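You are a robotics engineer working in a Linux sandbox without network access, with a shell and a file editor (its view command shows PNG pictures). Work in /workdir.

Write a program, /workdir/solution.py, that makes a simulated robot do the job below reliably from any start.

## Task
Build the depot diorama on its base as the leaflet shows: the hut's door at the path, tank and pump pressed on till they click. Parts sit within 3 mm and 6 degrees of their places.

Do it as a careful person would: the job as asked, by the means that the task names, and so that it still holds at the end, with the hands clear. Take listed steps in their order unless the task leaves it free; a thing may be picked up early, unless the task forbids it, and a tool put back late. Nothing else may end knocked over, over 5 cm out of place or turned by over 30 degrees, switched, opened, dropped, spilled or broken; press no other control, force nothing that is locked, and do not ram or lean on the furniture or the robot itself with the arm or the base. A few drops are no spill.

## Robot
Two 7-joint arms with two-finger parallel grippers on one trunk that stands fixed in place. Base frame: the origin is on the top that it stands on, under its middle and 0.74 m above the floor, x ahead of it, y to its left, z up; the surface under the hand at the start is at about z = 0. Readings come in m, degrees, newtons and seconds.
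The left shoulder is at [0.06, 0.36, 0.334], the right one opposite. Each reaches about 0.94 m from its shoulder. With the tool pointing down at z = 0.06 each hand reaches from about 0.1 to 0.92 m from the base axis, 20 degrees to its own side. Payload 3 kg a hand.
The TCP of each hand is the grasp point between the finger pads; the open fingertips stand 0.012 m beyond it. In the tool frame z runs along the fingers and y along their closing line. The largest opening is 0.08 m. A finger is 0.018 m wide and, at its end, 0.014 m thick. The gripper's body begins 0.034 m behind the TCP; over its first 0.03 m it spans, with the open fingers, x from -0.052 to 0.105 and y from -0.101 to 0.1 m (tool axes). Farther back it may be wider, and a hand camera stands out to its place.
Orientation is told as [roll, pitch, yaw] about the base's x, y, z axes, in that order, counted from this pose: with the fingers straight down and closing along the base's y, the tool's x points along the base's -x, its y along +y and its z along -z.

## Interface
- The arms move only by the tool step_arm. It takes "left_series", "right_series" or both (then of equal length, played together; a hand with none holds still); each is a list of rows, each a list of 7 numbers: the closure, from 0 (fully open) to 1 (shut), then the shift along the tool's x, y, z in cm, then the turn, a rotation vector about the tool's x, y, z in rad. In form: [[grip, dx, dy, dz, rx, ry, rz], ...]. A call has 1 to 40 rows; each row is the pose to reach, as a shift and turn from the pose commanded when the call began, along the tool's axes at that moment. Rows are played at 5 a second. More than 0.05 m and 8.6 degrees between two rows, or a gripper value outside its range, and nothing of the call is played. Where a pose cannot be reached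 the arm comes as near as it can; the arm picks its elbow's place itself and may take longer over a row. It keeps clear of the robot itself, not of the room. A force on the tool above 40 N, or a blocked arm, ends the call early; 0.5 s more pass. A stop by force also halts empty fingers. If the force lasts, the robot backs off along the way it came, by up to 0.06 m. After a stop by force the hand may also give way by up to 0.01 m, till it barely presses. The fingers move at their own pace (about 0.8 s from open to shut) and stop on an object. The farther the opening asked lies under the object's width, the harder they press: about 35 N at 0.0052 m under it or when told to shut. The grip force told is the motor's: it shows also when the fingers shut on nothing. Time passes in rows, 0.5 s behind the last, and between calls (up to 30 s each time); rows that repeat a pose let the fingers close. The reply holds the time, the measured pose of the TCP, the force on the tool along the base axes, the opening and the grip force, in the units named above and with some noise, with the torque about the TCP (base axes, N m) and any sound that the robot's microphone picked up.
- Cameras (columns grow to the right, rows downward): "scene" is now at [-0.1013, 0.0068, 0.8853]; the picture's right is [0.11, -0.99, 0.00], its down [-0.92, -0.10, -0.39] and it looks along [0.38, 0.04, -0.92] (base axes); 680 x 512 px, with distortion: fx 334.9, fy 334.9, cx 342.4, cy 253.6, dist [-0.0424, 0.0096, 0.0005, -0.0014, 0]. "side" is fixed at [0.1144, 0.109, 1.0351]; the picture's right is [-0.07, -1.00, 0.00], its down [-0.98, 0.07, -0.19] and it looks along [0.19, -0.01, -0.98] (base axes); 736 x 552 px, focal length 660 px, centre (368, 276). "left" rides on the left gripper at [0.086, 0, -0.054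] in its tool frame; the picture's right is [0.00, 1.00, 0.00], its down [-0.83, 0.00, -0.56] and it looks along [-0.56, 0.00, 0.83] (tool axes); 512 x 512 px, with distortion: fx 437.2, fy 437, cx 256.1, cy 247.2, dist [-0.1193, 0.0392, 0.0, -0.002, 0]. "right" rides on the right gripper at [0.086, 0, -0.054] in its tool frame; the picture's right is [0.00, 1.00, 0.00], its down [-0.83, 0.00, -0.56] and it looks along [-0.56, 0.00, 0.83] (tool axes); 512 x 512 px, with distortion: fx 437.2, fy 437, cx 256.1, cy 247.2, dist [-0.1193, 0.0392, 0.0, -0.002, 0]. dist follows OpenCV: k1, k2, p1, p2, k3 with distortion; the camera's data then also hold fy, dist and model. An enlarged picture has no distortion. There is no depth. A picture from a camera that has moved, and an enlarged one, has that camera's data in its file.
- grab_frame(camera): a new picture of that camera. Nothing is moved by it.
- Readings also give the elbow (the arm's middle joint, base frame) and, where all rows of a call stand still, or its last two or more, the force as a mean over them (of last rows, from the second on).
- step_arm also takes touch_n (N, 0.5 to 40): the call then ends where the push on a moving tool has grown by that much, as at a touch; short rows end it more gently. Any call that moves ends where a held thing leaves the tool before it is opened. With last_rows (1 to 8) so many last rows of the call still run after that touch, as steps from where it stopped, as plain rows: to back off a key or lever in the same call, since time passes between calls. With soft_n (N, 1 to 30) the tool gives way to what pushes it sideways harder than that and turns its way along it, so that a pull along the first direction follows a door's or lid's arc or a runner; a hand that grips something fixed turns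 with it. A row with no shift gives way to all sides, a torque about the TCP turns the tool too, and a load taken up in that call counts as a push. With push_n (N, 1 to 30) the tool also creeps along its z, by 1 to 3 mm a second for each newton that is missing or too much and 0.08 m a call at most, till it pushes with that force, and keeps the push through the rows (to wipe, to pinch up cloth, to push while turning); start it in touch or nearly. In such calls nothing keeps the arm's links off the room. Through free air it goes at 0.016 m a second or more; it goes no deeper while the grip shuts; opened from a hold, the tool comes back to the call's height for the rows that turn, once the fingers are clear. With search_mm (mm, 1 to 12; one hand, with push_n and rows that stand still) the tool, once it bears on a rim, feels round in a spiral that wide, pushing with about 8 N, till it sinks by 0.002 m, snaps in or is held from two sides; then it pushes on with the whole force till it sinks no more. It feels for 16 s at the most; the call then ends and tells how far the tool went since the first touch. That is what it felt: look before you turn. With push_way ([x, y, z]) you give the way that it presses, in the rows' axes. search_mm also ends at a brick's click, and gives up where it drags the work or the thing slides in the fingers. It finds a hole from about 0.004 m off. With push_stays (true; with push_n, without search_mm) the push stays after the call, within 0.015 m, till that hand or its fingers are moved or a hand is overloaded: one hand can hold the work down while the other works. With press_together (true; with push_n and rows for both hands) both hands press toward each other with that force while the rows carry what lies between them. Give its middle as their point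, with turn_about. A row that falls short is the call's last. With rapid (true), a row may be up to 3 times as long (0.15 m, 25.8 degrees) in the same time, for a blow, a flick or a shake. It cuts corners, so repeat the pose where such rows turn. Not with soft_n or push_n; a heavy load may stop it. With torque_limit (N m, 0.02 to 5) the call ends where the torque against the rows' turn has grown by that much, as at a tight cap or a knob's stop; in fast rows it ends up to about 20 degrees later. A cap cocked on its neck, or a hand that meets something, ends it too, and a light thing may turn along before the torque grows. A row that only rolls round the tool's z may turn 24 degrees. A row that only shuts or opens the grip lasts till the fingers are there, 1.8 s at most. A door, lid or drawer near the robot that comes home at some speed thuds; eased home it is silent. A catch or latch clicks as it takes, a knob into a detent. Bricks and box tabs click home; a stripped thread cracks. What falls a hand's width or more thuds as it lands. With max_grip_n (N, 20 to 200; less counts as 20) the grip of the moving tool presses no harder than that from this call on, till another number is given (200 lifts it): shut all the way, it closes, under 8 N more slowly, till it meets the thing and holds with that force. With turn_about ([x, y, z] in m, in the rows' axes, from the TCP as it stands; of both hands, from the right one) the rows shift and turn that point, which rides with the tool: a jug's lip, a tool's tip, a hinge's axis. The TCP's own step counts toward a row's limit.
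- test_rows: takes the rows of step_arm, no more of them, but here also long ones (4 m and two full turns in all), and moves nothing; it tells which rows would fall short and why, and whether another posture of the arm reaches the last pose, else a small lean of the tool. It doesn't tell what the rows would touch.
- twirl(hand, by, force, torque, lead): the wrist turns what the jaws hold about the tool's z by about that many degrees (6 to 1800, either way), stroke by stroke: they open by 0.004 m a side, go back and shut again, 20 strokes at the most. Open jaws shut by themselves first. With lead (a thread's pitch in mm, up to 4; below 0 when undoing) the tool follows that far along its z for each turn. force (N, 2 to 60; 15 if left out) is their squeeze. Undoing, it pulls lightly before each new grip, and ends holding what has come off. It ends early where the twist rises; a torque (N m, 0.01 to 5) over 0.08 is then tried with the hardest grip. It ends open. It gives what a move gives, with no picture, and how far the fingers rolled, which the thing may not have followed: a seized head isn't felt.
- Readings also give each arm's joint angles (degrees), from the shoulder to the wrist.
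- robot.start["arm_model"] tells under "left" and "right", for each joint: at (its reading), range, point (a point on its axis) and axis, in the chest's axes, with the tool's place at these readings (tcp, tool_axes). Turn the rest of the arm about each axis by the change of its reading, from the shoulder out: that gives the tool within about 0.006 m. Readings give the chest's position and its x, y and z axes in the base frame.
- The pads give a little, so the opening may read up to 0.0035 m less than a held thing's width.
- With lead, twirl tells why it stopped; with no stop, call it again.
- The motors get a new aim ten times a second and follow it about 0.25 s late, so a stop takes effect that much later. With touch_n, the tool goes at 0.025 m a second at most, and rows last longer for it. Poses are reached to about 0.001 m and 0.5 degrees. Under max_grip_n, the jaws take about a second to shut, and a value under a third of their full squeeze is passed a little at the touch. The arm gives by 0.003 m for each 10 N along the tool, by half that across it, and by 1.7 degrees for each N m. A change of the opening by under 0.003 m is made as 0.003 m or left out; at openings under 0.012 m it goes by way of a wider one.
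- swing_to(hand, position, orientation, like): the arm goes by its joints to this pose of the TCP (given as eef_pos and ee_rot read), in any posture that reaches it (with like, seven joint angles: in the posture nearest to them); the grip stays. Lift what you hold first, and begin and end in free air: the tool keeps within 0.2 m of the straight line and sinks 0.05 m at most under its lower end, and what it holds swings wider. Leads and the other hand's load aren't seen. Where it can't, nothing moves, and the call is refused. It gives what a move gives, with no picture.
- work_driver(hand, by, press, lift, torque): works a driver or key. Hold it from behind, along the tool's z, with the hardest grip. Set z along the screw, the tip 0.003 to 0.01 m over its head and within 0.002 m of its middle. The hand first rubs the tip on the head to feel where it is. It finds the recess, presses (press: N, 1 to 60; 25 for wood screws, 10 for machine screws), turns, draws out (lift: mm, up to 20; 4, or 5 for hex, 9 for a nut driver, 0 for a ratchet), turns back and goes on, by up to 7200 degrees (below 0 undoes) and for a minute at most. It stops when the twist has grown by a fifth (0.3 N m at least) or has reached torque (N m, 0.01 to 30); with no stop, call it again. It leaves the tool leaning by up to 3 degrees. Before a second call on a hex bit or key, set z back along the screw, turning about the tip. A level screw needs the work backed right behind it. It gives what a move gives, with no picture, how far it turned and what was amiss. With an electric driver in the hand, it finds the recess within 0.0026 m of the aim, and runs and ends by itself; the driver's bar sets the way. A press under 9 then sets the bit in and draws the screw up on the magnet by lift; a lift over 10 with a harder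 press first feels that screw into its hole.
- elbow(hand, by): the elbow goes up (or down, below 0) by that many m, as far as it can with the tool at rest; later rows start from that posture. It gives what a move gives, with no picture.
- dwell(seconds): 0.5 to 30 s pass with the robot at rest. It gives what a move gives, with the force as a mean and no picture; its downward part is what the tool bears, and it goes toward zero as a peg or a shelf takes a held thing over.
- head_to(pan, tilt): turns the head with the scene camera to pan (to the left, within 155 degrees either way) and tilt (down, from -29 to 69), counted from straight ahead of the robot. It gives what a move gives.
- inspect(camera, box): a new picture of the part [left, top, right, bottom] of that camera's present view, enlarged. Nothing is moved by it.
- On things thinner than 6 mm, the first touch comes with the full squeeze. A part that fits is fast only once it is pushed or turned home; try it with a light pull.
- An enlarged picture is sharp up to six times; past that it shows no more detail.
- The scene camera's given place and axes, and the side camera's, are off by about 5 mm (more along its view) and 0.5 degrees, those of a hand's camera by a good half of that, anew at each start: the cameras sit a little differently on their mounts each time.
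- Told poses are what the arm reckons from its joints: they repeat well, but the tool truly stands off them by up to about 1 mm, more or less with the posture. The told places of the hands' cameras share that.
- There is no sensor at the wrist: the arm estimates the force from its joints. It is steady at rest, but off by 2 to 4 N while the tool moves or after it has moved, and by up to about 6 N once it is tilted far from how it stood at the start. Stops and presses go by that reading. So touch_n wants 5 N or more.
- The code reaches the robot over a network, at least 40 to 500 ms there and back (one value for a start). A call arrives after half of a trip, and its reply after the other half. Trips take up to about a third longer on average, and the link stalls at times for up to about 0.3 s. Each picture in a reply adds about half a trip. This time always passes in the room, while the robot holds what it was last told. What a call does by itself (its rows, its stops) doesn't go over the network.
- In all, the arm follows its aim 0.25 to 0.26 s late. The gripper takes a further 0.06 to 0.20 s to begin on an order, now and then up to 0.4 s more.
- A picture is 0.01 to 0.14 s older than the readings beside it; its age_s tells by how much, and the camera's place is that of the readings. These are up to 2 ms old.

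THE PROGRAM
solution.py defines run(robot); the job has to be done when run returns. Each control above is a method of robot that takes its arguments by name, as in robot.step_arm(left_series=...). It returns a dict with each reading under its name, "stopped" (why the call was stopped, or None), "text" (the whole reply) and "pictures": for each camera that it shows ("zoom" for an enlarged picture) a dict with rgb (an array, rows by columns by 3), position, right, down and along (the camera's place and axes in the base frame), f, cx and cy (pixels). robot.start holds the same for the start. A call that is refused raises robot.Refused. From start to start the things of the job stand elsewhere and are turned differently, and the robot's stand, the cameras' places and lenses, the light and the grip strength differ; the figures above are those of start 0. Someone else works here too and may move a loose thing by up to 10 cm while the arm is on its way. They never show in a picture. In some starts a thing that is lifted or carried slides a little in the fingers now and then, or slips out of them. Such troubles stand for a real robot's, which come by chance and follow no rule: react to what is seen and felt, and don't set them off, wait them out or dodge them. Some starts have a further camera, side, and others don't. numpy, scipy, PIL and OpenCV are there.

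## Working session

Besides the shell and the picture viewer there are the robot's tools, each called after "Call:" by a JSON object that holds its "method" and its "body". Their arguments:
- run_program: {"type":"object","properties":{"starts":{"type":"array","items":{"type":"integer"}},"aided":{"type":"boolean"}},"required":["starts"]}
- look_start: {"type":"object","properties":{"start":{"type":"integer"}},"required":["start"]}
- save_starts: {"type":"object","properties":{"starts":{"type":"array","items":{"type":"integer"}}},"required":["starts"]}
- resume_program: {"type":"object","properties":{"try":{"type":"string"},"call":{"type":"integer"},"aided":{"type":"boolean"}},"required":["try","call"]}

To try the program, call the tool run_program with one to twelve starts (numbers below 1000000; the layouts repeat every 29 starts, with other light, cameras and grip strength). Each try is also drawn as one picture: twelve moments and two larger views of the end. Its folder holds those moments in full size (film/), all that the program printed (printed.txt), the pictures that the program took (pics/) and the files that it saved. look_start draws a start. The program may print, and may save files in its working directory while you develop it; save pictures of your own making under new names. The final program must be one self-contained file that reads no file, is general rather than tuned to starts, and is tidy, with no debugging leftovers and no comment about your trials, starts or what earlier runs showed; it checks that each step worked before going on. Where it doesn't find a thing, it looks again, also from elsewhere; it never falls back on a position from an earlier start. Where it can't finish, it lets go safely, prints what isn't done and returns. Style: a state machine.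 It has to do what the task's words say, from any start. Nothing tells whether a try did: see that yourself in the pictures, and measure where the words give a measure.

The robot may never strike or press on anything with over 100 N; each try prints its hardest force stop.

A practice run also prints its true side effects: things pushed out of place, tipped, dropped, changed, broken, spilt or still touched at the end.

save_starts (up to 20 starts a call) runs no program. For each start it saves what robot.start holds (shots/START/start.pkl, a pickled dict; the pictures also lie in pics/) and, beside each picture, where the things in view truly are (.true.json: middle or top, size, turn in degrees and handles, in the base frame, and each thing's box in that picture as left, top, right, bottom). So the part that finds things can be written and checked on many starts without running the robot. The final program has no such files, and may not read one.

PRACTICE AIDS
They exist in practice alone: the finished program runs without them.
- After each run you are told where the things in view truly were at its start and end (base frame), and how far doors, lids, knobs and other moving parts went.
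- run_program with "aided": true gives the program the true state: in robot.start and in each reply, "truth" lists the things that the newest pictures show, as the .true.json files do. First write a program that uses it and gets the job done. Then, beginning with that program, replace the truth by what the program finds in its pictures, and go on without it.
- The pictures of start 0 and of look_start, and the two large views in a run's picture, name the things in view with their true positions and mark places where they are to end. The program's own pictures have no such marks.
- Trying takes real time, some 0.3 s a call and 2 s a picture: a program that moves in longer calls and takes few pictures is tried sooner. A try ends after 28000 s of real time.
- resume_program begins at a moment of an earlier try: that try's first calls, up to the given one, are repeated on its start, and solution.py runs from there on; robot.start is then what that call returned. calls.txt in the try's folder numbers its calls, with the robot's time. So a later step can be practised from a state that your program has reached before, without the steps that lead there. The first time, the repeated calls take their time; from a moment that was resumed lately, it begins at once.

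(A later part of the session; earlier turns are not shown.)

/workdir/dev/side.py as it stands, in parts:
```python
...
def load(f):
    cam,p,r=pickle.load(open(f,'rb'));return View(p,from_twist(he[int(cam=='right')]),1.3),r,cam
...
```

```bash
cd /workdir && cat src/l_build.py dev/debug.py dev/build.py dev/edit.py dev/fits.py dev/viz.py dev/worlds.py dev/t_survey.py
```

```text
# --------------------------------------------------------- the state machine

class State(enum.Enum):
    SURVEY = 'find the base, the boards and the parts'
    CHOOSE = 'take up the next step of the leaflet'
    LOCATE = 'see the part and the base from near by'
    PLAN = 'choose the hand and the grip'
    REACH = 'go to the part and check that it is still there'
    GRASP = 'grip it and lift it'
    CARRY = 'see how it sits in the fingers and bring it to its goal'
    OFFER = 'hold it out to the other hand'
    REST = 'put it down to grip it anew'
    AIM = 'line it up with its seat'
    INSERT = 'ease it in and push it home'
    RELEASE = 'let go and back off'
    CHECK = 'see that it sits in its place'
    PRESS = 'press it home with the fingertips'
    INSPECT = 'look over the whole diorama'
    RECOVER = 'get clear after a trouble'
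    FINISH = 'clear the hands away and report'


class Builder:
    """Each state is the method of its name; it returns the next state, or raises Trouble."""

    def __init__(self, robot):
        self.rig, self.room = Rig(robot), Room()
        self.crew = Crew(self.rig, self.room)
        self.built, self.troubles = {}, collections.Counter()
        self.step = self.part = self.move = self.offered = None
        self.barred, self.state = [], State.SURVEY

    def run(self):
        while self.state is not None:
            self.state = self.advance()

    def advance(self):
        try:
            return getattr(self, self.state.name.lower())()
        except Trouble as trouble:
            print(f'Could not {self.state.value}: {trouble}.')
            self.troubles[self.step] += 1
            return None if self.state is State.FINISH else State.RECOVER

    @property
    def hand(self):
        return self.move.hand

    @property
    def tool(self):
        return self.rig.tool(self.hand)

    @property
    def in_hand(self):
        """The held part's pose in the tool's frame."""
        return self.crew.loads[self.hand][1]

    @property
    def seat(self):
        return self.room.base.pose @ self.step.seat

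    def planner(self):
        return Planner(self.rig, self.room, self.part, self.step, self.barred, self.offered)

    def survey(self):
        self.crew.calibrate()
        for view in list(self.crew.overview()):
            self.room.note_clutter(view)
        for thing in self.room.things:
            if thing.kind != 'leaflet' and not thing.seen:
                any(thing.seen for _ in self.crew.comb(thing))
        return State.CHOOSE

    def choose(self):
        left = [step for step in STEPS if step not in self.built]
        if not left:
            return State.INSPECT
        self.step, self.barred = left[0], []
        loose = [part for part in self.room.parts if part.kind == self.step.kind and not part.built]
        self.part = max(loose, key=lambda part: part.found)
        return State.LOCATE

    def locate(self):
        for thing, distance in ((self.room.base, 0.38), (self.part, 0.27)):
            if not thing.found:
                self.crew.find(thing.host if thing.seen else thing)
                return State.LOCATE
            if thing.blur > SHARP:
                self.crew.look_at(thing.centre, distance, thing)
                if not thing.found:
                    raise Trouble(f'the {thing.kind} is not where it was seen')
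        return State.PLAN

    def plan(self):
        self.move = self.planner().plan()
        if self.move is None:
            raise Trouble(f'no grip on the {self.part.kind} has room')
        return State.REACH

    def reach(self):
        part, take, planned = self.part, self.move.take, self.part.pose
        self.barred.append((self.hand, take.tool))
        self.rig.set_jaws(self.hand, take.opening)
        self.crew.travel(self.hand, take.empty)
        view = self.crew.scan(self.hand) if self.offered is None else self.rig.view(self.hand)
        if self.offered is not None:
            giver = self.offered.hand
            view.screens = view.screens[:2] + hand_bodies(self.rig.tool(giver), self.rig.opening(giver))
            fit = fit_pose(part.solid, planned, [view], self.room.bodies(part), 4 * MM, leeway(1, 1, 2, 2), slack=SLACK[part.kind])
            part.put(fit.pose if fit.quality > 0.5 else planned, MM)
        if not part.found:
            raise Trouble(f'the {part.kind} is gone from its place')
        point = apply(inverse(planned) @ take.tool, 3 * MM * Z)
        change = offset_from(part.pose, planned, point)
        if np.linalg.norm(change[:3]) > 8 * MM or np.linalg.norm(change[3:]) > 0.2:
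            raise Trouble(f'the {part.kind} has been moved')
        planner = self.planner()
        take.tool = planner.off_floor(nudged(take.tool, change * [1, 1, 1, 0, 0, 1], 3 * MM * Z), self.move.grip.width)
        if take.tool is None or planner.hand_room(take.tool, self.move.grip, LIFT) is None:
            raise Trouble(f'there is no room at the {part.kind}')
        return State.GRASP

    def grasp(self):
        rig, hand, part, goal = self.rig, self.hand, self.part, self.move.take.tool
        rig.glide(hand, [goal @ shift(z=-BACK_OFF), goal @ shift(z=-0.7 * BACK_OFF)], pace=0.012)
        stopped = rig.glide(hand, [goal], pace=0.005, touch_n=7)
        if gap(self.tool, goal)[0] > 2.5 * MM:
            raise Trouble(f'the fingers did not get round the {part.kind}: {stopped}')
        rig.set_jaws(hand, self.move.grip.width + 3 * MM, 0)
        if abs(rig.opening(hand) + 0.5 * MM - self.move.grip.width) > 3 * MM:
            part.blur = 5 * MM
            raise Trouble(f'the fingers did not close on the {part.kind}')
        stood, meant = inverse(self.tool) @ part.pose, inverse(self.tool) @ goal @ inverse(self.move.grip.pose)
        self.crew.loads[hand], part.held = (part.solid, shift(y=-(inverse(self.tool) @ goal)[1, 3]) @ meant), True
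        if self.offered is not None:
            giver, opening, self.offered = self.offered.hand, self.offered.leave.opening, None
            self.let_go(giver, opening)
            self.crew.park(giver)
        elif rig.glide(hand, [shift(z=LIFT) @ self.tool], pace=0.005, touch_n=25):
            raise Trouble(f'the {part.kind} did not come free')
        return State.CARRY

    def let_go(self, hand, opening):
        self.rig.set_jaws(hand, min(self.rig.opening(hand) + 4 * MM, opening), opening)
        self.crew.loads[hand] = ()
        self.rig.glide(hand, [self.rig.tool(hand) @ shift(z=-BACK_OFF)], pace=0.008)

    def measure_held(self, views):
        """Fits the held part in views of its own hand's camera."""
        part, tool, pose = self.part, self.tool, self.tool @ self.in_hand
        if self.rig.opening(self.hand) < 1.5 * MM:
            raise Trouble(f'the {part.kind} has slipped out')
        centre, best = apply(pose, part.solid.centre), Fit(pose)
        firm = 0.4 if part.kind in WALLS + ('roof', 'trestle', 'fence') else 4
        for slide in (0.5, 5):
            prior = held_leeway(tool, centre, (slide, 0.3, slide), (firm, max(firm, 1.5 * slide - 0.5), firm))
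            fit = fit_pose(part.solid, pose, views, self.room.bodies(part), (2 + 2 * slide) * MM, prior, slack=SLACK[part.kind])
            best = fit if fit.quality > best.quality + 0.04 else best
        self.crew.loads[self.hand] = part.solid, inverse(tool) @ best.pose
        return best

    def carry(self):
        move = self.move
        self.measure_held([self.rig.view(self.hand)])
        planner, grip = self.planner(), Grip(self.part.solid, inverse(self.in_hand))
        goals = {'seat': planner.seats, 'rest': planner.rests, 'offer': lambda: Goals('offer', LIFT, [(0, move.goal)])}
        _, leave, goal = planner.best_leave(self.hand, grip, goals[move.purpose]())
        if leave is None:
            raise Trouble(f'the {self.part.kind} sits badly in the fingers')
        move.grip, move.leave, move.goal = grip, leave, goal
        self.on_base = inverse(self.room.base.pose) @ goal
        self.crew.travel(self.hand, leave.posture if move.purpose == 'offer' else leave.laden)
        return {'seat': State.AIM, 'rest': State.REST, 'offer': State.OFFER}[move.purpose]

    def offer(self):
        self.part.put(self.measure_held([self.rig.view(self.hand)]).pose, MM)
        self.move.leave.tool, self.move.leave.posture = self.tool, self.rig.posture(self.hand)
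        self.offered = self.move
        return State.PLAN

    def rest(self):
        self.measure_held([self.crew.scan(self.hand)])
        goal = self.move.goal @ inverse(self.in_hand)
        self.rig.glide(self.hand, [shift(z=8 * MM) @ goal], pace=0.005, touch_n=6)
        self.rig.glide(self.hand, [shift(z=-MM) @ goal], pace=0.0015, touch_n=5)
        self.part.put(self.tool @ self.in_hand, 5 * MM)
        self.part.held = False
        self.let_go(self.hand, self.move.leave.opening)
        self.crew.scan(self.hand)
        return State.LOCATE

    def sight(self, zoom):
        """Measures the base and the held part from one posture; returns the tool's pose that seats the part."""
        base, views = self.room.base, [self.rig.view(self.hand)]
        if zoom:
            solid = self.part.solid
            foot = apply(self.tool @ self.in_hand, solid.outer[solid.outer[:, 2] < 3 * MM])
            views.append(self.rig.view(self.hand, (foot[:, None] + slab(0, 0, 40, 40, -15, 20) * MM).reshape(-1, 3)))
        held = [(self.part.solid, self.tool @ self.in_hand)]
        around = self.room.bodies(base, self.part) + held
        fit = fit_pose(base.solid, base.pose, views, around, 1.5 * MM if zoom else 4 * MM, leeway(2, 0.6, 0.15, 0.5), count=500)
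        if fit.quality < 0.5:
            base.seen = False
            raise Trouble('the base is not where it was')
        base.put(fit.pose, MM)
        self.measure_held(views)
        return base.pose @ self.on_base @ inverse(self.in_hand)

    def aim(self):
        up = self.room.base.pose[:3, 2]
        rim = self.step.depth - (self.on_base[2, 3] - self.step.seat[2, 3])
        self.crew.ease(self.hand, shift(*up * (rim + 8 * MM)) @ self.sight(zoom=False), up, 0.6 * MM)
        self.home = self.sight(zoom=True)
        self.crew.ease(self.hand, shift(*up * (rim + 2.5 * MM)) @ self.home, up)
        return State.INSERT

    def shortfall(self):
        return (self.tool[:3, 3] - self.home[:3, 3]) @ self.room.base.pose[:3, 2]

    def insert(self):
        rig, hand, up = self.rig, self.hand, self.room.base.pose[:3, 2]
        rim = self.shortfall() - 2.5 * MM
        rig.glide(hand, [shift(*up * -min(8 * MM, self.shortfall())) @ self.tool], pace=0.0015, touch_n=6)
        if self.shortfall() > rim - 2.5 * MM:
            rig.push(hand, -up, 12, search_mm=2)
        if self.shortfall() > rim - 2.5 * MM:
            raise Trouble(f'the {self.part.kind} does not go in')
        rig.glide(hand, [shift(*up * -(self.shortfall() + 4 * MM)) @ self.tool], pace=0.003, touch_n=10)
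        rig.push(hand, -up, 30 if self.step.clicks else 12)
        return State.RELEASE

    def release(self):
        self.part.put(self.tool @ self.in_hand, 2 * MM, self.room.base)
        self.part.held = False
        self.let_go(self.hand, self.move.leave.opening)
        return State.CHECK

    def check(self):
        view, part = self.rig.view(self.hand), self.part
        self.room.review(view, [self.room.base])
        fit = fit_pose(part.solid, part.pose, [view], self.room.bodies(part), 4 * MM, leeway(1, 3, 2, 2), slack=SLACK[part.kind])
        part.put(fit.pose, MM, self.room.base)
        part.built, self.built[self.step] = True, part
        return State.CHOOSE

    def inspect(self):
        return State.FINISH

    def recover(self):
        return None

    def finish(self):
        for hand in HANDS:
            self.crew.park(hand)


def run(robot):
    Builder(robot).run()
# ---- practice-only layer
import pickle,time,os,sys,traceback
np.set_printoptions(precision=2,suppress=True,linewidth=200)
DBG=dict(n=0,calls=0,log=None,b=None)
def log(*a):
    print(*a,file=DBG['log'],flush=True)
def show(P):
    return f"{(P[:3,3]*1000).round(2)} rpy{Rotation.from_matrix(P[:3,:3]).as_euler('xyz',degrees=True).round(2)}"
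def twist(P):
    v=to_twist(P);return f"{(v[:3]*1000).round(2)}mm {np.degrees(v[3:]).round(2)}deg"
NAMES={id(s):k for k,s in list(LOOKS.items())+list(SOLIDS.items())}
def solid_of(k): return SOLIDS[k]
def step_of(i): return STEPS[i]
_red=Solid.__reduce_ex__
Solid.__reduce_ex__=lambda s,p:(solid_of,(NAMES[id(s)],)) if id(s) in NAMES else (Solid,(s.pieces,s.spacing/MM))
Step.__reduce_ex__=lambda s,p:(step_of,(STEPS.index(s),))
class Pick(pickle.Pickler):
    def persistent_id(self,o):
        if o is DBG['b'].rig.robot: return 'robot'
        if callable(o) and globals().get(getattr(o,'__name__',''))is o and getattr(o,'__module__',None)==Solid.__module__: return o.__name__
class Unpick(pickle.Unpickler):
    def persistent_load(self,k): return DBG.get('robot') if k=='robot' else globals()[k]
def dump(o,name): Pick(open(name,'wb')).dump(o)
def undump(name): return Unpick(open(name,'rb')).load()
View.__getstate__=lambda v:{**v.__dict__,'image':None,'rgb':cv2.imencode('.png',v.rgb)[1]}
def _set(v,d): v.__dict__.update(d);v.rgb=cv2.imdecode(v.rgb,1);v.balance(d.get('used',np.ones(3)))
View.__setstate__=_set
_bal=View.balance
def bal(v,g): v.used=g;_bal(v,g)
View.balance=bal
_fit=fit_pose
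def fit_pose(solid,start,views,around,reach,prior,anchor=None,**k):
    f=_fit(solid,start,views,around,reach,prior,anchor,**k);who=sys._getframe(1).f_code.co_name
    if who=='measure': who=sys._getframe(2).f_code.co_name
    if DBG['log'] and (who!='search' or f.quality>.5):
        d=offset_from(f.pose,start,solid.centre)
        log(f"    fit#{len(DBG['fits'])} {who} {NAMES.get(id(solid),'fingers')} q={f.quality:.2f} n={f.points} d={(d[:3]*1000).round(2)} {np.degrees(d[3:]).round(2)}")
        DBG['fits'].append(dict(solid=solid,start=start,views=views,eyes=[v.pose for v in views],around=around,reach=reach,prior=prior,anchor=anchor,k=k,pose=f.pose))
    return f
_call=Rig.call
def call(self,control,**a):
    DBG['calls']+=1;r=_call(self,control,**a);h=a.get('hand') or ('left' if 'left_series' in a else 'right' if 'right_series' in a else None)
    extra={k:v for k,v in r.items() if not k.startswith(('left_','right_','chest','head','left joints','right joints','taken','stopped in')) and k not in('clock','text','pictures','truth','stopped')}
    o={k:v for k,v in a.items() if k not in('left_series','right_series','position','orientation','like','hand','push_way')}
    s=f"  {DBG['calls']} {control} {o if o else ''}"
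    if h:
        s+=f" {h[0]} {(self.tool(h)[:3,3]*1000).round(2)} F{self.force(h).round(1)} o{self.opening(h)*1000:.1f}"
        if 'like' in a: s+=f" dq{np.abs(np.subtract(a['like'],r[h+'_joint angles'])).max():.0f}"
        else: s+=f" rows{len(a[h+'_series'])} T{np.array(r[h+'_torque']).round(2)}"
    log(s,(r.get('stopped') or '').split('; the commanded')[0].replace('the force on the tool changed by as much as was asked','touch'),extra or '');return r
Rig.call=call
_adv=Builder.advance
def advance(self):
    n=DBG['n']=DBG['n']+1;DBG['fits']=[];dump((DBG['calls'],self),f'state/{n:03d}.pkl')
    log(f"[{n}] {self.state.name} {self.part.kind if self.part else ''} call={DBG['calls']} t={self.rig.readings['clock']:.0f} cpu={time.process_time():.0f}")
    was=self.state
    try: s=_adv(self)
    finally:
        if DBG['fits']: dump(DBG['fits'],f'state/{n:03d}_fits.pkl')
    m=self.move
    if was in(State.PLAN,State.CARRY) and m: log(f"    move {m.purpose} {m.hand} cost {m.cost:.1f} lean {angle_between(m.take.tool[:3,2],-Z):.0f}/{angle_between(m.leave.tool[:3,2],-Z):.0f} w{m.grip.width*1000:.1f} open{m.take.opening*1000:.0f} grip {show(m.grip.pose)}")
    if was in(State.RELEASE,State.CHECK) and self.part.local is not None: log('    on seat',twist(inverse(self.seat)@self.part.pose))
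    return s
Builder.advance=advance
def start(robot,resume=None):
    os.makedirs('state',exist_ok=True);DBG['log']=open('log.txt','w');DBG['robot']=robot
    if resume:
        DBG['calls'],b=undump(resume);b.rig.readings.update({k:v for k,v in robot.start.items() if k!='pictures'})
    else: b=Builder(robot)
    DBG['b']=b;return b
def run(robot):
    b=start(robot)
    try: b.run()
    except Exception: log(traceback.format_exc());print(traceback.format_exc()[-600:])
import glob,sys
def build(out='solution.py',extras=()):
    s='\n\n'.join(open(f).read().rstrip('\n')+'\n' for f in sorted(glob.glob('/workdir/src/*.py')))
    for extra in extras: s+='\n\n'+open(extra).read()
    compile(s,out,'exec');open(out,'w').write(s)
if __name__=='__main__':
    build('/workdir/dev/sol.py',['/workdir/dev/debug.py'])
    if len(sys.argv)>1: build('/workdir/solution.py',[] if sys.argv[1]=='final' else ['/workdir/dev/debug.py']+[a for a in sys.argv[1:] if a!='debug'])
import re
def swap(path,name,new):
    """replace a top-level def/class (or, with 'Class.method', a method) by new text"""
    s=open(path).read()
    if '.' in name:
        c,m=name.split('.');a=re.search(rf'^class {c}\b',s,re.M).start()
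        k=re.compile(rf'^(    @\w+\n)?    def {m}\(',re.M).search(s,a);e=re.compile(r'^(?:    def |    @|\S)',re.M).search(s,k.end())
    else:
        k=re.search(rf'^(def|class) {name}\b',s,re.M);e=re.compile(r'^\S',re.M).search(s,k.end())
    end=e.start() if e else len(s);old=s[k.start():end];tail=old[len(old.rstrip('\n')):]
    open(path,'w').write(s[:k.start()]+(new.strip('\n')+tail if new.strip() else '')+s[end:])
def rep(path,a,b,n=1):
    s=open(path).read();assert s.count(a)==n,(s.count(a),a);open(path,'w').write(s.replace(a,b))
"""python3 dev/fits.py RUN n:k[:view] ... -> /tmp/o.png overlays of logged fits"""
from viz import *
import glob
def rundir(r): return glob.glob(f'/workdir/runs/*{r}')[-1] if 'start' in r else sorted(glob.glob(f'/workdir/runs/*_start{r}'))[-1]
def load_fit(r,n,k):
    f=undump(f'{rundir(r)}/state/{int(n):03d}_fits.pkl')[int(k)]
    for v,e in zip(f['views'],f['eyes']): v.camera.correction=inverse(v.told)@e
    return f
def load_state(r,n): return undump(f'{rundir(r)}/state/{int(n):03d}.pkl')[1]
if __name__=='__main__':
    ims=[];r=sys.argv[1]
    for a in sys.argv[2:]:
        if ':' not in a: r=a;continue
        n,k,*v=a.split(':');f=load_fit(r,n,k);ims.append(draw(f['views'][int(v[0]) if v else 0],f['solid'],f['pose'],f['around'],slack=f['k'].get('slack',0)))
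    mont(ims,'/tmp/o.png',min(len(ims),3 if len(ims)!=4 else 4),380 if len(ims)==4 else 500)
import sys; sys.path.insert(0,'/workdir/dev')
from sol import *
import pickle,time
from mont import mont
np.set_printoptions(precision=2,suppress=True,linewidth=170)
def draw(view,solid,pose,around=(),im=None,gain=1.25,slack=0):
    im=np.clip(view.image[...,::-1]*gain,0,255).astype(np.uint8).copy() if im is None else im
    o=Outline(view,solid,pose,around,600)
    if len(o.points)>0:
        o.search(6);ok=(o.merit*np.exp(-.5*(o.misses(pose)/max(1.3,(.00025+slack)/o.scale))**2)).max(1)>.35
        for p,k in zip(o.pixels,ok): cv2.circle(im,tuple((p*16).round().astype(int)),14,(0,255,0) if k else (0,0,255),-1,cv2.LINE_AA,4)
    return im
KIND={'diorama base':'base','hut roof':'roof','stove pipe':'pipe','tower trestle':'trestle','telegraph pole':'pole','fir tree':'tree','picket fence':'fence','water tank':'tank','fuel pump':'pump','diorama leaflet':'leaflet','yard parts board':'yard board','hut parts board':'hut board','door wall':'door wall','end wall':'end wall','window wall':'window wall'}
def upright(t):
    k=KIND[t['name']];return frame(at=t['centre'])@turn(Z,t['yaw'])@shift(0,0,-t['size'][2]/2)
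"""Rooms for the 29 layouts from the saved truth (planner tests)."""
from viz import *
import types
TRUTH=pickle.load(open('/workdir/dev/truth0.pkl','rb'))
def true_pose(t,az=0):
    R=turn(Z,t['yaw'])
    if t.get('tilt',0)>15: R=turn(Z,t['yaw']+az)@turn(Y,t['tilt'])
    return frame(at=t['centre'])@R@shift(0,0,-t['size'][2]/2)
EXTRA={11:('roof',None),18:('roof',None),12:('leaflet',None)}
def world(s):
    st=pickle.load(open(f'/workdir/shots/{s}/start.pkl','rb'));rig=Rig(types.SimpleNamespace(start=st));room=Room()
    T=[t for t in TRUTH[s] if t['name'] in KIND];P={}
    for t in T: P.setdefault(KIND[t['name']],[]).append(t)
    def board(name,a,b):
        h=HOLDERS[name];u=np.subtract(P[h[a][0]][0]['centre'],np.mean([t['centre'] for t in P[h[b][0]]],0));hb=np.mean([x[1:] for x in h if x[0]==h[b][0]],0);v=np.subtract(h[a][1:],hb)
        R=turn(Z,np.degrees(np.arctan2(u[1],u[0])-np.arctan2(v[1],v[0])));c=P[h[a][0]][0]['centre']
        return shift(c[0],c[1])@R@shift(-h[a][1]*MM,-h[a][2]*MM)
    room.things[1].put(board('yard board',0,1),MM);room.things[2].put(board('hut board',0,2),MM)
    for th in room.things:
        if th.seen: continue
        if P.get(th.kind):
            t=P[th.kind].pop();best=None
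            for az in ((95,275) if th.kind=='pipe' else (0,90,180,270)):
                p=true_pose(t,az);pts=apply(p,th.solid.skin[::7])
                d=min([.002]+[o.solid.distance(apply(inverse(o.pose),pts[pts[:,2]>.012])).min(initial=1) for o in room.things if o.seen]) if t.get('tilt',0)>15 and (pts[:,2]>.012).any() else 0
                if best is None or d>best[0]+.001: best=d,p
            p=best[1]
            if th.kind not in FIXTURES: o=apply(p,th.solid.outer);p=shift(z=(room.level(o)-o[:,2]).max())@p
            if th.kind=='leaflet' and abs(t['yaw']+90)>45: p=p@turn(Z,-90 if abs(t['yaw'])<45 else 180)
            th.put(p,MM)
            if s==0 and th.kind=='pipe': th.put(pickle.load(open('/workdir/dev/W0.pkl','rb'))['pipe'],MM)
        else:
            fits=pickle.load(open('/workdir/dev/det.pkl','rb'))[s];p=[f[2] for f in fits if f[0]==th.kind][0]
            o=apply(p,th.solid.outer);th.put(shift(z=((room.level(o) if th.kind=='roof' else 0)-o[:,2]).max())@p,MM)
    return rig,room
def lean(T): return f"{angle_between(T[:3,2],-Z)*(1 if T[2,0]>=0 else -1):.0f}"
if __name__=='__main__':
    for s in map(int,sys.argv[1:]) if sys.argv[1:] else range(29):
        rig,room=world(s);line=f'{s}:';t0=time.time();tr=0;at=dict(PARK);nl=0;hands=''
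        for step in STEPS:
            part=[t for t in room.parts if t.kind==step.kind and not t.built][0];seat=room.base.pose@step.seat
            offer=None
            for n in range(4):
                t1=time.time();pl=Planner(rig,room,part,step,[],offer);m=pl.plan();t1=time.time()-t1
                if m is None: line+=f' {step.kind} NONE';break
                hands+=m.hand[0]
                if m.cost>3.5 or m.purpose!='seat' or t1>8 or n: line+=f' {step.kind[:5]}{dict(seat="",rest="*",offer=">")[m.purpose]} {m.cost:.1f} {lean(m.take.tool)}/{lean(m.leave.tool)} w{m.grip.width*1000:.0f}{f" {t1:.0f}s" if t1>8 else ""};'
                t1=time.time();rival=offer.leave.posture if offer else PARK[other(m.hand)];full=Space(rig,m.hand,Obstacles(room),rival);at[other(m.hand)]=PARK[other(m.hand)]
                sp=Space(rig,m.hand,Obstacles(room,part),PARK[other(m.hand)])
                jobs=[(full,at[m.hand],m.take.empty,load_balls(m.take.opening)),(sp,m.take.laden,m.leave.laden,load_balls(m.grip.width,part.solid,inverse(m.grip.pose)))]
                if offer: jobs.append((Space(rig,offer.hand,Obstacles(room),m.take.posture),offer.leave.empty,PARK[offer.hand],load_balls(.03)))
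                for k,(S,a,b,l) in enumerate(jobs):
                    r=S.route(a,b,l)
                    if r is None: line+=f' NOROUTE({step.kind},{k})'
                    else: nl+=sum(len(S.legs(p,q)) for p,q in zip(r,r[1:]))
                at[m.hand]=m.leave.empty;tr+=time.time()-t1
                part.put(m.goal,MM);offer=m if m.purpose=='offer' else None
                if m.purpose=='seat': break
            part.put(seat,MM);part.built=True
        print(line,hands,f'legs {nl} {time.time()-t0:.0f}s (route {tr:.0f})',flush=True)
from t_det import *
import types
for s in sys.argv[1:]:
    d=pickle.load(open(f'runs/010_start{s}/survey.pkl','rb'));st=d['start'];rig=Rig(types.SimpleNamespace(start=st));room=Room();crew=Crew(rig,room);t0=time.time()
    crew.calibrate();V=[]
    for cam,p,r in d['views']:
        rig.view=lambda n,pts=None:mkview(st,cam,p,r,rig.cameras);V.append(crew.scan(cam))
    for v in V[:7]: room.note_clutter(v)
    line=f'{s}: '
    for t in room.things:
        T=[x['centre'] for x in st['truth'] if KIND.get(x['name'])==t.kind]
        if not t.seen: line+=f'{t.kind} {"LOST" if t.local is not None else "NEVER"}; '
        elif T: line+=f"{t.kind[:4]} {min(np.linalg.norm(t.centre[:2]-c[:2]) for c in T)*1000:.0f}/{t.blur*1000:.0f}; "
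    print(line,len(room.heaps),f'{time.time()-t0:.0f}s')
from why import top
cv2.imwrite('/tmp/o.png',np.hstack([cv2.resize(top(room,np.array([.3,.1,0]),.75),(600,600)),cv2.resize(V[0].rgb[...,::-1],(797,600))]))
```

```bash
cd /workdir && ls runs/007_start0 | head -80 | tr '\n' ' '; echo; ls runs/009_start0 | tr '\n' ' '; echo; cat dev/t_fit.py dev/mont.py dev/side.py; tail -30 runs/011_start3/log.txt
```

```text
calls.txt door0.pkl door0.png door1.pkl door1.png door2.pkl door2.png door3.pkl door3.png door4.pkl door4.png door5.pkl door5.png end0.pkl end0.png end1.pkl end1.png end2.pkl end2.png end3.pkl end3.png end4.pkl end4.png end5.pkl end5.png fence0.pkl fence0.png fence0f.pkl fence0f.png fence1.pkl fence1.png fence1f.pkl fence1f.png fence2.pkl fence2.png fence2f.pkl fence2f.png fence3.pkl fence3.png fence3f.pkl fence3f.png fence4.pkl fence4.png fence4f.pkl fence4f.png film.png hand0.pkl hand0.png hand0z.pkl hand0z.png hand1.pkl hand1.png hand1z.pkl hand1z.png hand2.pkl hand2.png hand2z.pkl hand2z.png hand3.pkl hand3.png hand3z.pkl hand3z.png pipe0.pkl pipe0.png pipe0f.pkl pipe0f.png pipe1.pkl pipe1.png pipe1f.pkl pipe1f.png pipe2.pkl pipe2.png pipe2f.pkl pipe2f.png pole0.pkl pole0.png pole0f.pkl pole0f.png pole1.pkl pole1.png 
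calls.txt door wall_0.pkl door wall_0.png door wall_1.pkl door wall_1.png door wall_2.pkl door wall_2.png door wall_own.pkl door wall_own.png door wall_pre.pkl door wall_pre.png fence2_0.pkl fence2_0.png fence2_1.pkl fence2_1.png fence2_2.pkl fence2_2.png fence2_own.pkl fence2_own.png fence2_pre.pkl fence2_pre.png film film.png mast0.pkl mast0.png mast1.pkl mast1.png mast2.pkl mast2.png pics pipe_0.pkl pipe_0.png pipe_1.pkl pipe_1.png pipe_2.pkl pipe_2.png pipe_own.pkl pipe_own.png pipe_pre.pkl pipe_pre.png pole_0.pkl pole_0.png pole_0z.pkl pole_0z.png pole_1.pkl pole_1.png pole_1z.pkl pole_1z.png pole_2.pkl pole_2.png pole_own.pkl pole_own.png pole_pre.pkl pole_pre.png printed.txt pump_0.pkl pump_0.png pump_1.pkl pump_1.png pump_2.pkl pump_2.png pump_own.pkl pump_own.png pump_pre.pkl pump_pre.png roof_0.pkl roof_0.png roof_1.pkl roof_1.png roof_2.pkl roof_2.png roof_own.pkl roof_own.png roof_pre.pkl roof_pre.png solution.py tank_0.pkl tank_0.png tank_1.pkl tank_1.png tank_2.pkl tank_2.png tank_own.pkl tank_own.png tank_pre.pkl tank_pre.png tree_0.pkl tree_0.png tree_0z.pkl tree_0z.png tree_1.pkl tree_1.png tree_1z.pkl tree_1z.png tree_2.pkl tree_2.png tree_own.pkl tree_own.png tree_pre.pkl tree_pre.png trestle_0.pkl trestle_0.png trestle_0z.pkl trestle_0z.png trestle_1.pkl trestle_1.png trestle_1z.pkl trestle_1z.png trestle_2.pkl trestle_2.png trestle_own.pkl trestle_own.png trestle_pre.pkl trestle_pre.png 
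from viz import *
import glob
he,vo=pickle.load(open('dev/ba.pkl','rb'))
def V(f):
    cam,p,r=pickle.load(open(f,'rb'));return View(p,from_twist(he[int(cam=='right')]),128/np.array([128,126,120.]))
T0=pickle.load(open('dev/truth0.pkl','rb'))[0]
W={}
for t in T0:
    k=KIND[t['name']];W[k+'2' if k in W else k]=(SOLIDS[k],upright(t))
W['hut board']=(SOLIDS['hut board'],shift(.332,.425)@turn(Z,-94))
W['pump']=(SOLIDS['pump'],shift(.045,-.116,.0095)@turn(Z,-76)@turn(Y,91)@shift(0,0,-.0255))
W['pipe']=(SOLIDS['pipe'],shift(.491,-.18,.011)@turn(Z,160)@turn(Y,71)@shift(0,0,-.0205))
R='runs/007_start0/'
F={'base':'rbase0_?','roof':'roof?','pipe':'pipe?','trestle':'trestle?','pole':'pole?','tree':'tree?','fence2':'fence?','tank':'tank?','pump':'pump?','yard board':'yard?f','hut board':'walls?','door wall':'door?','window wall':'window?','end wall':'end?'}
if __name__=='__main__':
  ims=[]
  for k in (sys.argv[1:] or F):
    vs=[V(f) for f in sorted(glob.glob(R+F[k]+'.pkl'))];around=[b for n,b in W.items() if n!=k]+[(TABLE,np.eye(4))]
    t=time.time();sl=.001 if k=='tree' else 0;f=fit_pose(*W[k],vs,around,.004,leeway(5,3,3,5),slack=sl);t=time.time()-t
    print(k,len(vs),f'q{f.quality:.2f} n{f.points} {t:.2f}s',show(f.pose));W[k]=(W[k][0],f.pose)
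    i={'roof':2,'pipe':1,'trestle':1,'fence2':0,'pump':1,'hut board':3,'door wall':3,'window wall':1}.get(k,0)
    ims.append(draw(vs[i],*W[k],around,slack=sl))
  pickle.dump({k:v[1] for k,v in W.items()},open('dev/W0.pkl','wb'))
  mont(ims[:12],'/tmp/m1.png',4,480)
import sys,cv2,numpy as np
def mont(files,out,cols=3,w=660,label=True):
    ims=[]
    for f in files:
        im=cv2.imread(f) if isinstance(f,str) else f
        h=int(im.shape[0]*w/im.shape[1])
        im=cv2.resize(im,(w,h),interpolation=cv2.INTER_AREA if w<im.shape[1] else cv2.INTER_CUBIC)
        if label and isinstance(f,str): cv2.putText(im,f[-34:],(3,14),0,0.45,(0,255,255),1)
        ims.append(im)
    H=max(i.shape[0] for i in ims)
    ims=[np.pad(i,((0,H-i.shape[0]),(0,0),(0,0))) for i in ims]
    while len(ims)%cols: ims.append(np.zeros_like(ims[0]))
    cv2.imwrite(out,np.vstack([np.hstack(ims[i:i+cols]) for i in range(0,len(ims),cols)]))
if __name__=='__main__':
    mont(sys.argv[4:],sys.argv[1],int(sys.argv[2]),int(sys.argv[3]))
from viz import *
he,_=pickle.load(open('dev/ba.pkl','rb'));W=pickle.load(open('dev/W0.pkl','rb'))
def load(f):
    cam,p,r=pickle.load(open(f,'rb'));return View(p,from_twist(he[int(cam=='right')]),1.3),r,cam
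def tool(r,h): return frame(Rotation.from_euler('xyz',r[h+'_ee_rot'],degrees=True).as_matrix()@DOWN,r[h+'_eef_pos'])
def rect(v,P,x0,x1,z0,z1,s,g=5):
    xs=np.arange(x0,x1,s);zs=np.arange(z1,z0,-s)
    Q=np.stack(np.broadcast_arrays(xs[None],0,zs[:,None]),-1)*MM
    px=v.project(apply(P,Q)).astype(np.float32)
    im=np.clip(cv2.remap(v.rgb,px[...,0],px[...,1],cv2.INTER_CUBIC)[...,::-1]*1.5,0,255).astype(np.uint8).copy();ov=im.copy()
    for x in np.arange(np.ceil(x0/g)*g,x1,g): u=int(round((x-x0)/s));cv2.line(ov,(u,0),(u,9999),(255,255,0),1);cv2.putText(im,f'{x:.0f}',(u-6,10),0,.35,(0,255,255),1)
    for z in np.arange(np.ceil(z0/g)*g,z1,g): u=int(round((z1-z)/s));cv2.line(ov,(0,u),(9999,u),(255,255,0),1);cv2.putText(im,f'{z:.0f}',(0,u+3),0,.35,(0,255,255),1)
    return cv2.addWeighted(im,.8,ov,.2,0)
if __name__=='__main__':
  ims=[]
  for n,k,z,ext in (('tree','tree',100,(-50,50,-3,97)),('pole','pole',122,(-22,22,100,144)),('pole','pole',122,(-15,15,-3,27)),('fence2','fence',40,(-40,16,-3,53)),('tank','tank',24,(-25,25,-3,47)),('trestle','trestle',80,(-50,50,-3,97))):
    v,r,cam=load(f'runs/009_start0/{n}_0{"z" if ext[3]==27 else ""}.pkl');T=tool(r,other(cam));P=T@frame(DOWN)@shift(z=-z*MM)
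    pr=leeway(3,3,2,2);pr[1,1]=1/(.001)**2
    vs=[load(f'runs/009_start0/{n}_0.pkl')[0],v]
    f=fit_pose(SOLIDS[k],P,vs,hand_bodies(T,r[other(cam)+'_opening']),.003,pr);print(n,f.quality,show(inverse(P)@f.pose))
    Q=f.pose@shift(y=.017) if k=='trestle' else f.pose
    ims.append(rect(v,Q,*ext,(ext[1]-ext[0])/640,5 if ext[1]>40 else 2))
  mont(ims,'/tmp/m1.png',3,640)
  127 step_arm {'touch_n': 6} r [353.36 117.14 109.46] F[-0.2 -0.1 -0.5] o5.0 rows6 T[ 0.15  0.07 -0.05]  {"right joints allow a turn about the tool's z of": [180.0, -220.0]}
  128 step_arm {'touch_n': 10} r [353.56 117.33  70.36] F[ 0.  -1.4  7.6] o5.0 rows15 T[0.3  0.42 0.03]  {"right joints allow a turn about the tool's z of": [180.0, -220.0]}
  129 step_arm {'push_n': 12} r [353.56 117.33  70.36] F[-1.6 -3.  12.4] o5.0 rows5 T[ 0.21  0.39 -0.04]  {"right joints allow a turn about the tool's z of": [180.0, -220.0]}
[40] RELEASE door wall call=129 t=218 cpu=21
  130 step_arm  r [353.56 117.33  70.26] F[ 1.3  0.7 -0.5] o18.0 rows3 T[-0.01  0.34 -0.07]  {"right joints allow a turn about the tool's z of": [180.0, -220.0]}
  131 step_arm  r [352.76 116.73 125.16] F[ 0.   0.7 -1.1] o18.0 rows8 T[ 0.02  0.05 -0.15]  {"right joints allow a turn about the tool's z of": [180.0, -220.0]}
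    on seat [0.06 0.48 0.34]mm [  -0.49    0.22 -179.69]deg
[41] CHECK door wall call=131 t=223 cpu=21
  132 grab_frame {'camera': 'right'}  {'taken': ''}
    fit#0 review base q=0.77 n=156 d=[-0.19 -0.01  0.09] [-0.09  0.06  0.01]
    fit#1 check door wall q=0.93 n=204 d=[-0.67 -0.28  0.48] [-0.85  1.02 -0.13]
    on seat [ 0.79 -0.66  0.82]mm [   0.89   -1.34 -179.82]deg
[42] CHOOSE door wall call=132 t=223 cpu=21
[43] LOCATE roof call=132 t=223 cpu=21
  133 swing_to  r [352.87 117.92 225.48] F[ 0.7  0.9 -1.4] o18.0 dq1  
  134 swing_to  r [146.08 143.32 193.58] F[ 0.9  0.  -0.1] o18.0 dq1  
  135 grab_frame {'camera': 'right'}  {'taken': ''}
    fit#0 review roof q=0.75 n=266 d=[-1.43 -2.11  2.38] [0.66 1.29 0.25]
[44] PLAN roof call=135 t=227 cpu=22
    move seat right cost 1.0 lean 13/15 w22.0 open34 grip [ 0.78 -0.   42.9 ] rpy[-180.  -15. -180.]
[45] REACH roof call=135 t=227 cpu=22
  136 step_arm  r [145.94 143.39 193.52] F[ 0.7 -0.2 -0.1] o34.0 rows2 T[0.14 0.18 0.01]  {"right joints allow a turn about the tool's z of": [80.0, -50.0]}
  137 swing_to  r [239.28  18.2  220.05] F[ 0.3 -0.3 -0.2] o34.0 dq0  
  138 swing_to  r [104.51 186.9  103.45] F[ 0.  -0.1 -0.9] o34.0 dq0  
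  139 grab_frame {'camera': 'right'}  {'taken': ''}
    fit#0 review roof q=0.73 n=302 d=[ 1.25  3.32 -1.  ] [ 2.77 -4.01 -0.32]
[46] GRASP roof call=139 t=234 cpu=22
  140 step_arm  r [106.61 192.5   85.5 ] F[ 0.1  0.8 -1. ] o34.0 rows3 T[-0.17  0.02  0.02]  {"right joints allow a turn about the tool's z of": [0.0, -20.0]}
  141 step_arm {'touch_n': 7} r [107.6 194.5  73.9] F[-0.3  0.3 -1.3] o34.0 rows9 T[-0.06 -0.08  0.03]  {'right hand out of reach, approached as far as the arm can': "row 4 (row 4: the arm would meet the robot's body; short by 0.007 m and 0.0 degrees)", "right joints allow a turn about the tool's z of": [0.0, -10.0]}
[47] RECOVER roof call=141 t=237 cpu=22
```

View /workdir/start0/pics/000_scene.png

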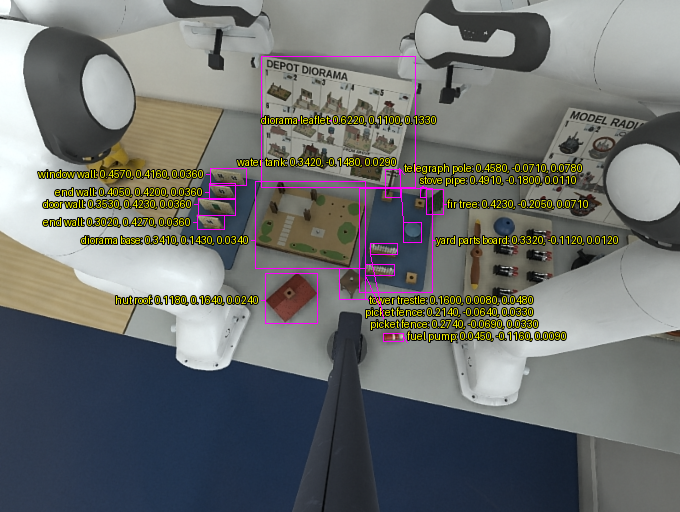

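```bash
cd /workdir && ls runs/007_start0/roof* runs/009_start0/roof*png; python3 dev/mont.py /tmp/o.png 3 500 runs/009_start0/roof_0.png runs/009_start0/roof_1.png runs/009_start0/roof_2.png runs/007_start0/roof0.png runs/007_start0/roof1.png runs/007_start0/roof2.png; python3 -c "
import pickle
T=pickle.load(open('dev/truth0.pkl','rb'))
for t in T[0]: print({k:v for k,v in t.items() if k!='box'})
"
```

```text
runs/007_start0/roof0.pkl
runs/007_start0/roof0.png
runs/007_start0/roof0f.pkl
runs/007_start0/roof0f.png
runs/007_start0/roof1.pkl
runs/007_start0/roof1.png
runs/007_start0/roof1f.pkl
runs/007_start0/roof1f.png
runs/007_start0/roof3.pkl
runs/007_start0/roof3.png
runs/007_start0/roof3f.pkl
runs/007_start0/roof3f.png
runs/009_start0/roof_0.png
runs/009_start0/roof_1.png
runs/009_start0/roof_2.png
runs/009_start0/roof_own.png
runs/009_start0/roof_pre.png
{'name': 'diorama base', 'centre': [0.341, 0.143, 0.034], 'size': [0.28, 0.204, 0.068], 'yaw': -98.0, 'tilt': 0, 'foot_top_z': [0.0, 0.068]}
{'name': 'door wall', 'centre': [0.353, 0.423, 0.036], 'size': [0.094, 0.005, 0.056], 'yaw': -94.0, 'tilt': 0, 'foot_top_z': [0.008, 0.064]}
{'name': 'window wall', 'centre': [0.457, 0.416, 0.036], 'size': [0.094, 0.005, 0.056], 'yaw': -94.0, 'tilt': 0, 'foot_top_z': [0.008, 0.064]}
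{'name': 'end wall', 'centre': [0.302, 0.427, 0.036], 'size': [0.062, 0.005, 0.056], 'yaw': -94.0, 'tilt': 0, 'foot_top_z': [0.008, 0.064]}
{'name': 'end wall', 'centre': [0.405, 0.42, 0.036], 'size': [0.062, 0.005, 0.056], 'yaw': -94.0, 'tilt': 0, 'foot_top_z': [0.008, 0.064]}
{'name': 'hut roof', 'centre': [0.118, 0.164, 0.024], 'size': [0.11, 0.078, 0.048], 'yaw': 141.0, 'tilt': 0, 'foot_top_z': [0.0, 0.048]}
{'name': 'stove pipe', 'centre': [0.491, -0.18, 0.011], 'size': [0.016, 0.016, 0.041], 'yaw': 25.0, 'tilt': 71, 'foot_top_z': [-0.005, 0.027]}
{'name': 'tower trestle', 'centre': [0.16, 0.008, 0.048], 'size': [0.046, 0.046, 0.095], 'yaw': 146.0, 'tilt': 0, 'foot_top_z': [0.0, 0.095]}
{'name': 'telegraph pole', 'centre': [0.458, -0.071, 0.078], 'size': [0.04, 0.008, 0.14], 'yaw': -95.0, 'tilt': 0, 'foot_top_z': [0.008, 0.148]}
{'name': 'fir tree', 'centre': [0.423, -0.205, 0.071], 'size': [0.048, 0.048, 0.126], 'yaw': 12.0, 'tilt': 0, 'foot_top_z': [0.008, 0.134]}
{'name': 'picket fence', 'centre': [0.214, -0.064, 0.033], 'size': [0.074, 0.006, 0.05], 'yaw': -95.0, 'tilt': 0, 'foot_top_z': [0.008, 0.058]}
{'name': 'picket fence', 'centre': [0.274, -0.069, 0.033], 'size': [0.074, 0.006, 0.05], 'yaw': -95.0, 'tilt': 0, 'foot_top_z': [0.008, 0.058]}
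{'name': 'water tank', 'centre': [0.342, -0.148, 0.029], 'size': [0.046, 0.046, 0.042], 'yaw': 160.0, 'tilt': 0, 'foot_top_z': [0.008, 0.05]}
{'name': 'fuel pump', 'centre': [0.045, -0.116, 0.009], 'size': [0.02, 0.02, 0.051], 'yaw': -166.0, 'tilt': 91, 'foot_top_z': [-0.004, 0.023]}
{'name': 'diorama leaflet', 'centre': [0.622, 0.11, 0.133], 'size': [0.42, 0.193, 0.265], 'yaw': -97.0, 'tilt': 0, 'foot_top_z': [0.0, 0.265]}
{'name': 'yard parts board', 'centre': [0.332, -0.112, 0.012], 'size': [0.18, 0.3, 0.024], 'yaw': -95.0, 'tilt': 0, 'foot_top_z': [0.0, 0.024]}[ WARN:0@0.034] global loadsave.cpp:275 findDecoder imread_('runs/007_start0/roof2.png'): can't open/read file: check file path/integrity
Traceback (most recent call last):
  File "/workdir/dev/mont.py", line 15, in <module>
    mont(sys.argv[4:],sys.argv[1],int(sys.argv[2]),int(sys.argv[3]))
    ~~~~^^^^^^^^^^^^^^^^^^^^^^^^^^^^^^^^^^^^^^^^^^^^^^^^^^^^^^^^^^^^
  File "/workdir/dev/mont.py", line 6, in mont
    h=int(im.shape[0]*w/im.shape[1])
          ^^^^^^^^
AttributeError: 'NoneType' object has no attribute 'shape'
```

View /tmp/o.png

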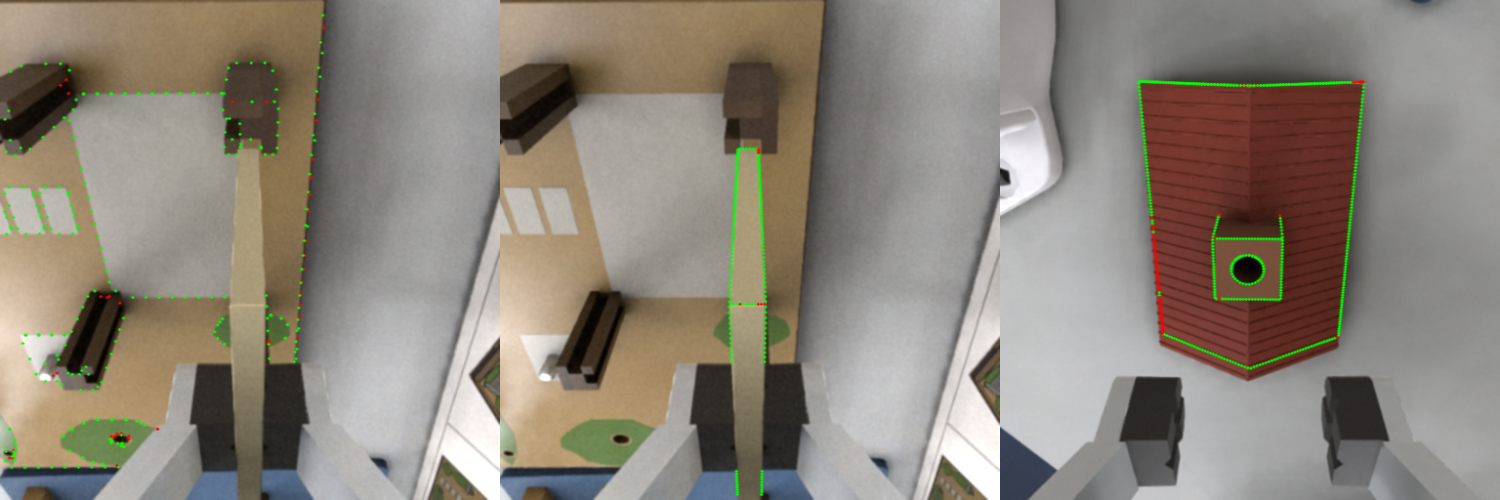

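```bash
cd /workdir && python3 dev/mont.py /tmp/o.png 3 500 runs/009_start0/roof_0.png runs/009_start0/roof_pre.png runs/009_start0/roof_own.png runs/007_start0/roof0.png runs/007_start0/roof1.png runs/007_start0/roof3.png
```

```text
(no output)
```

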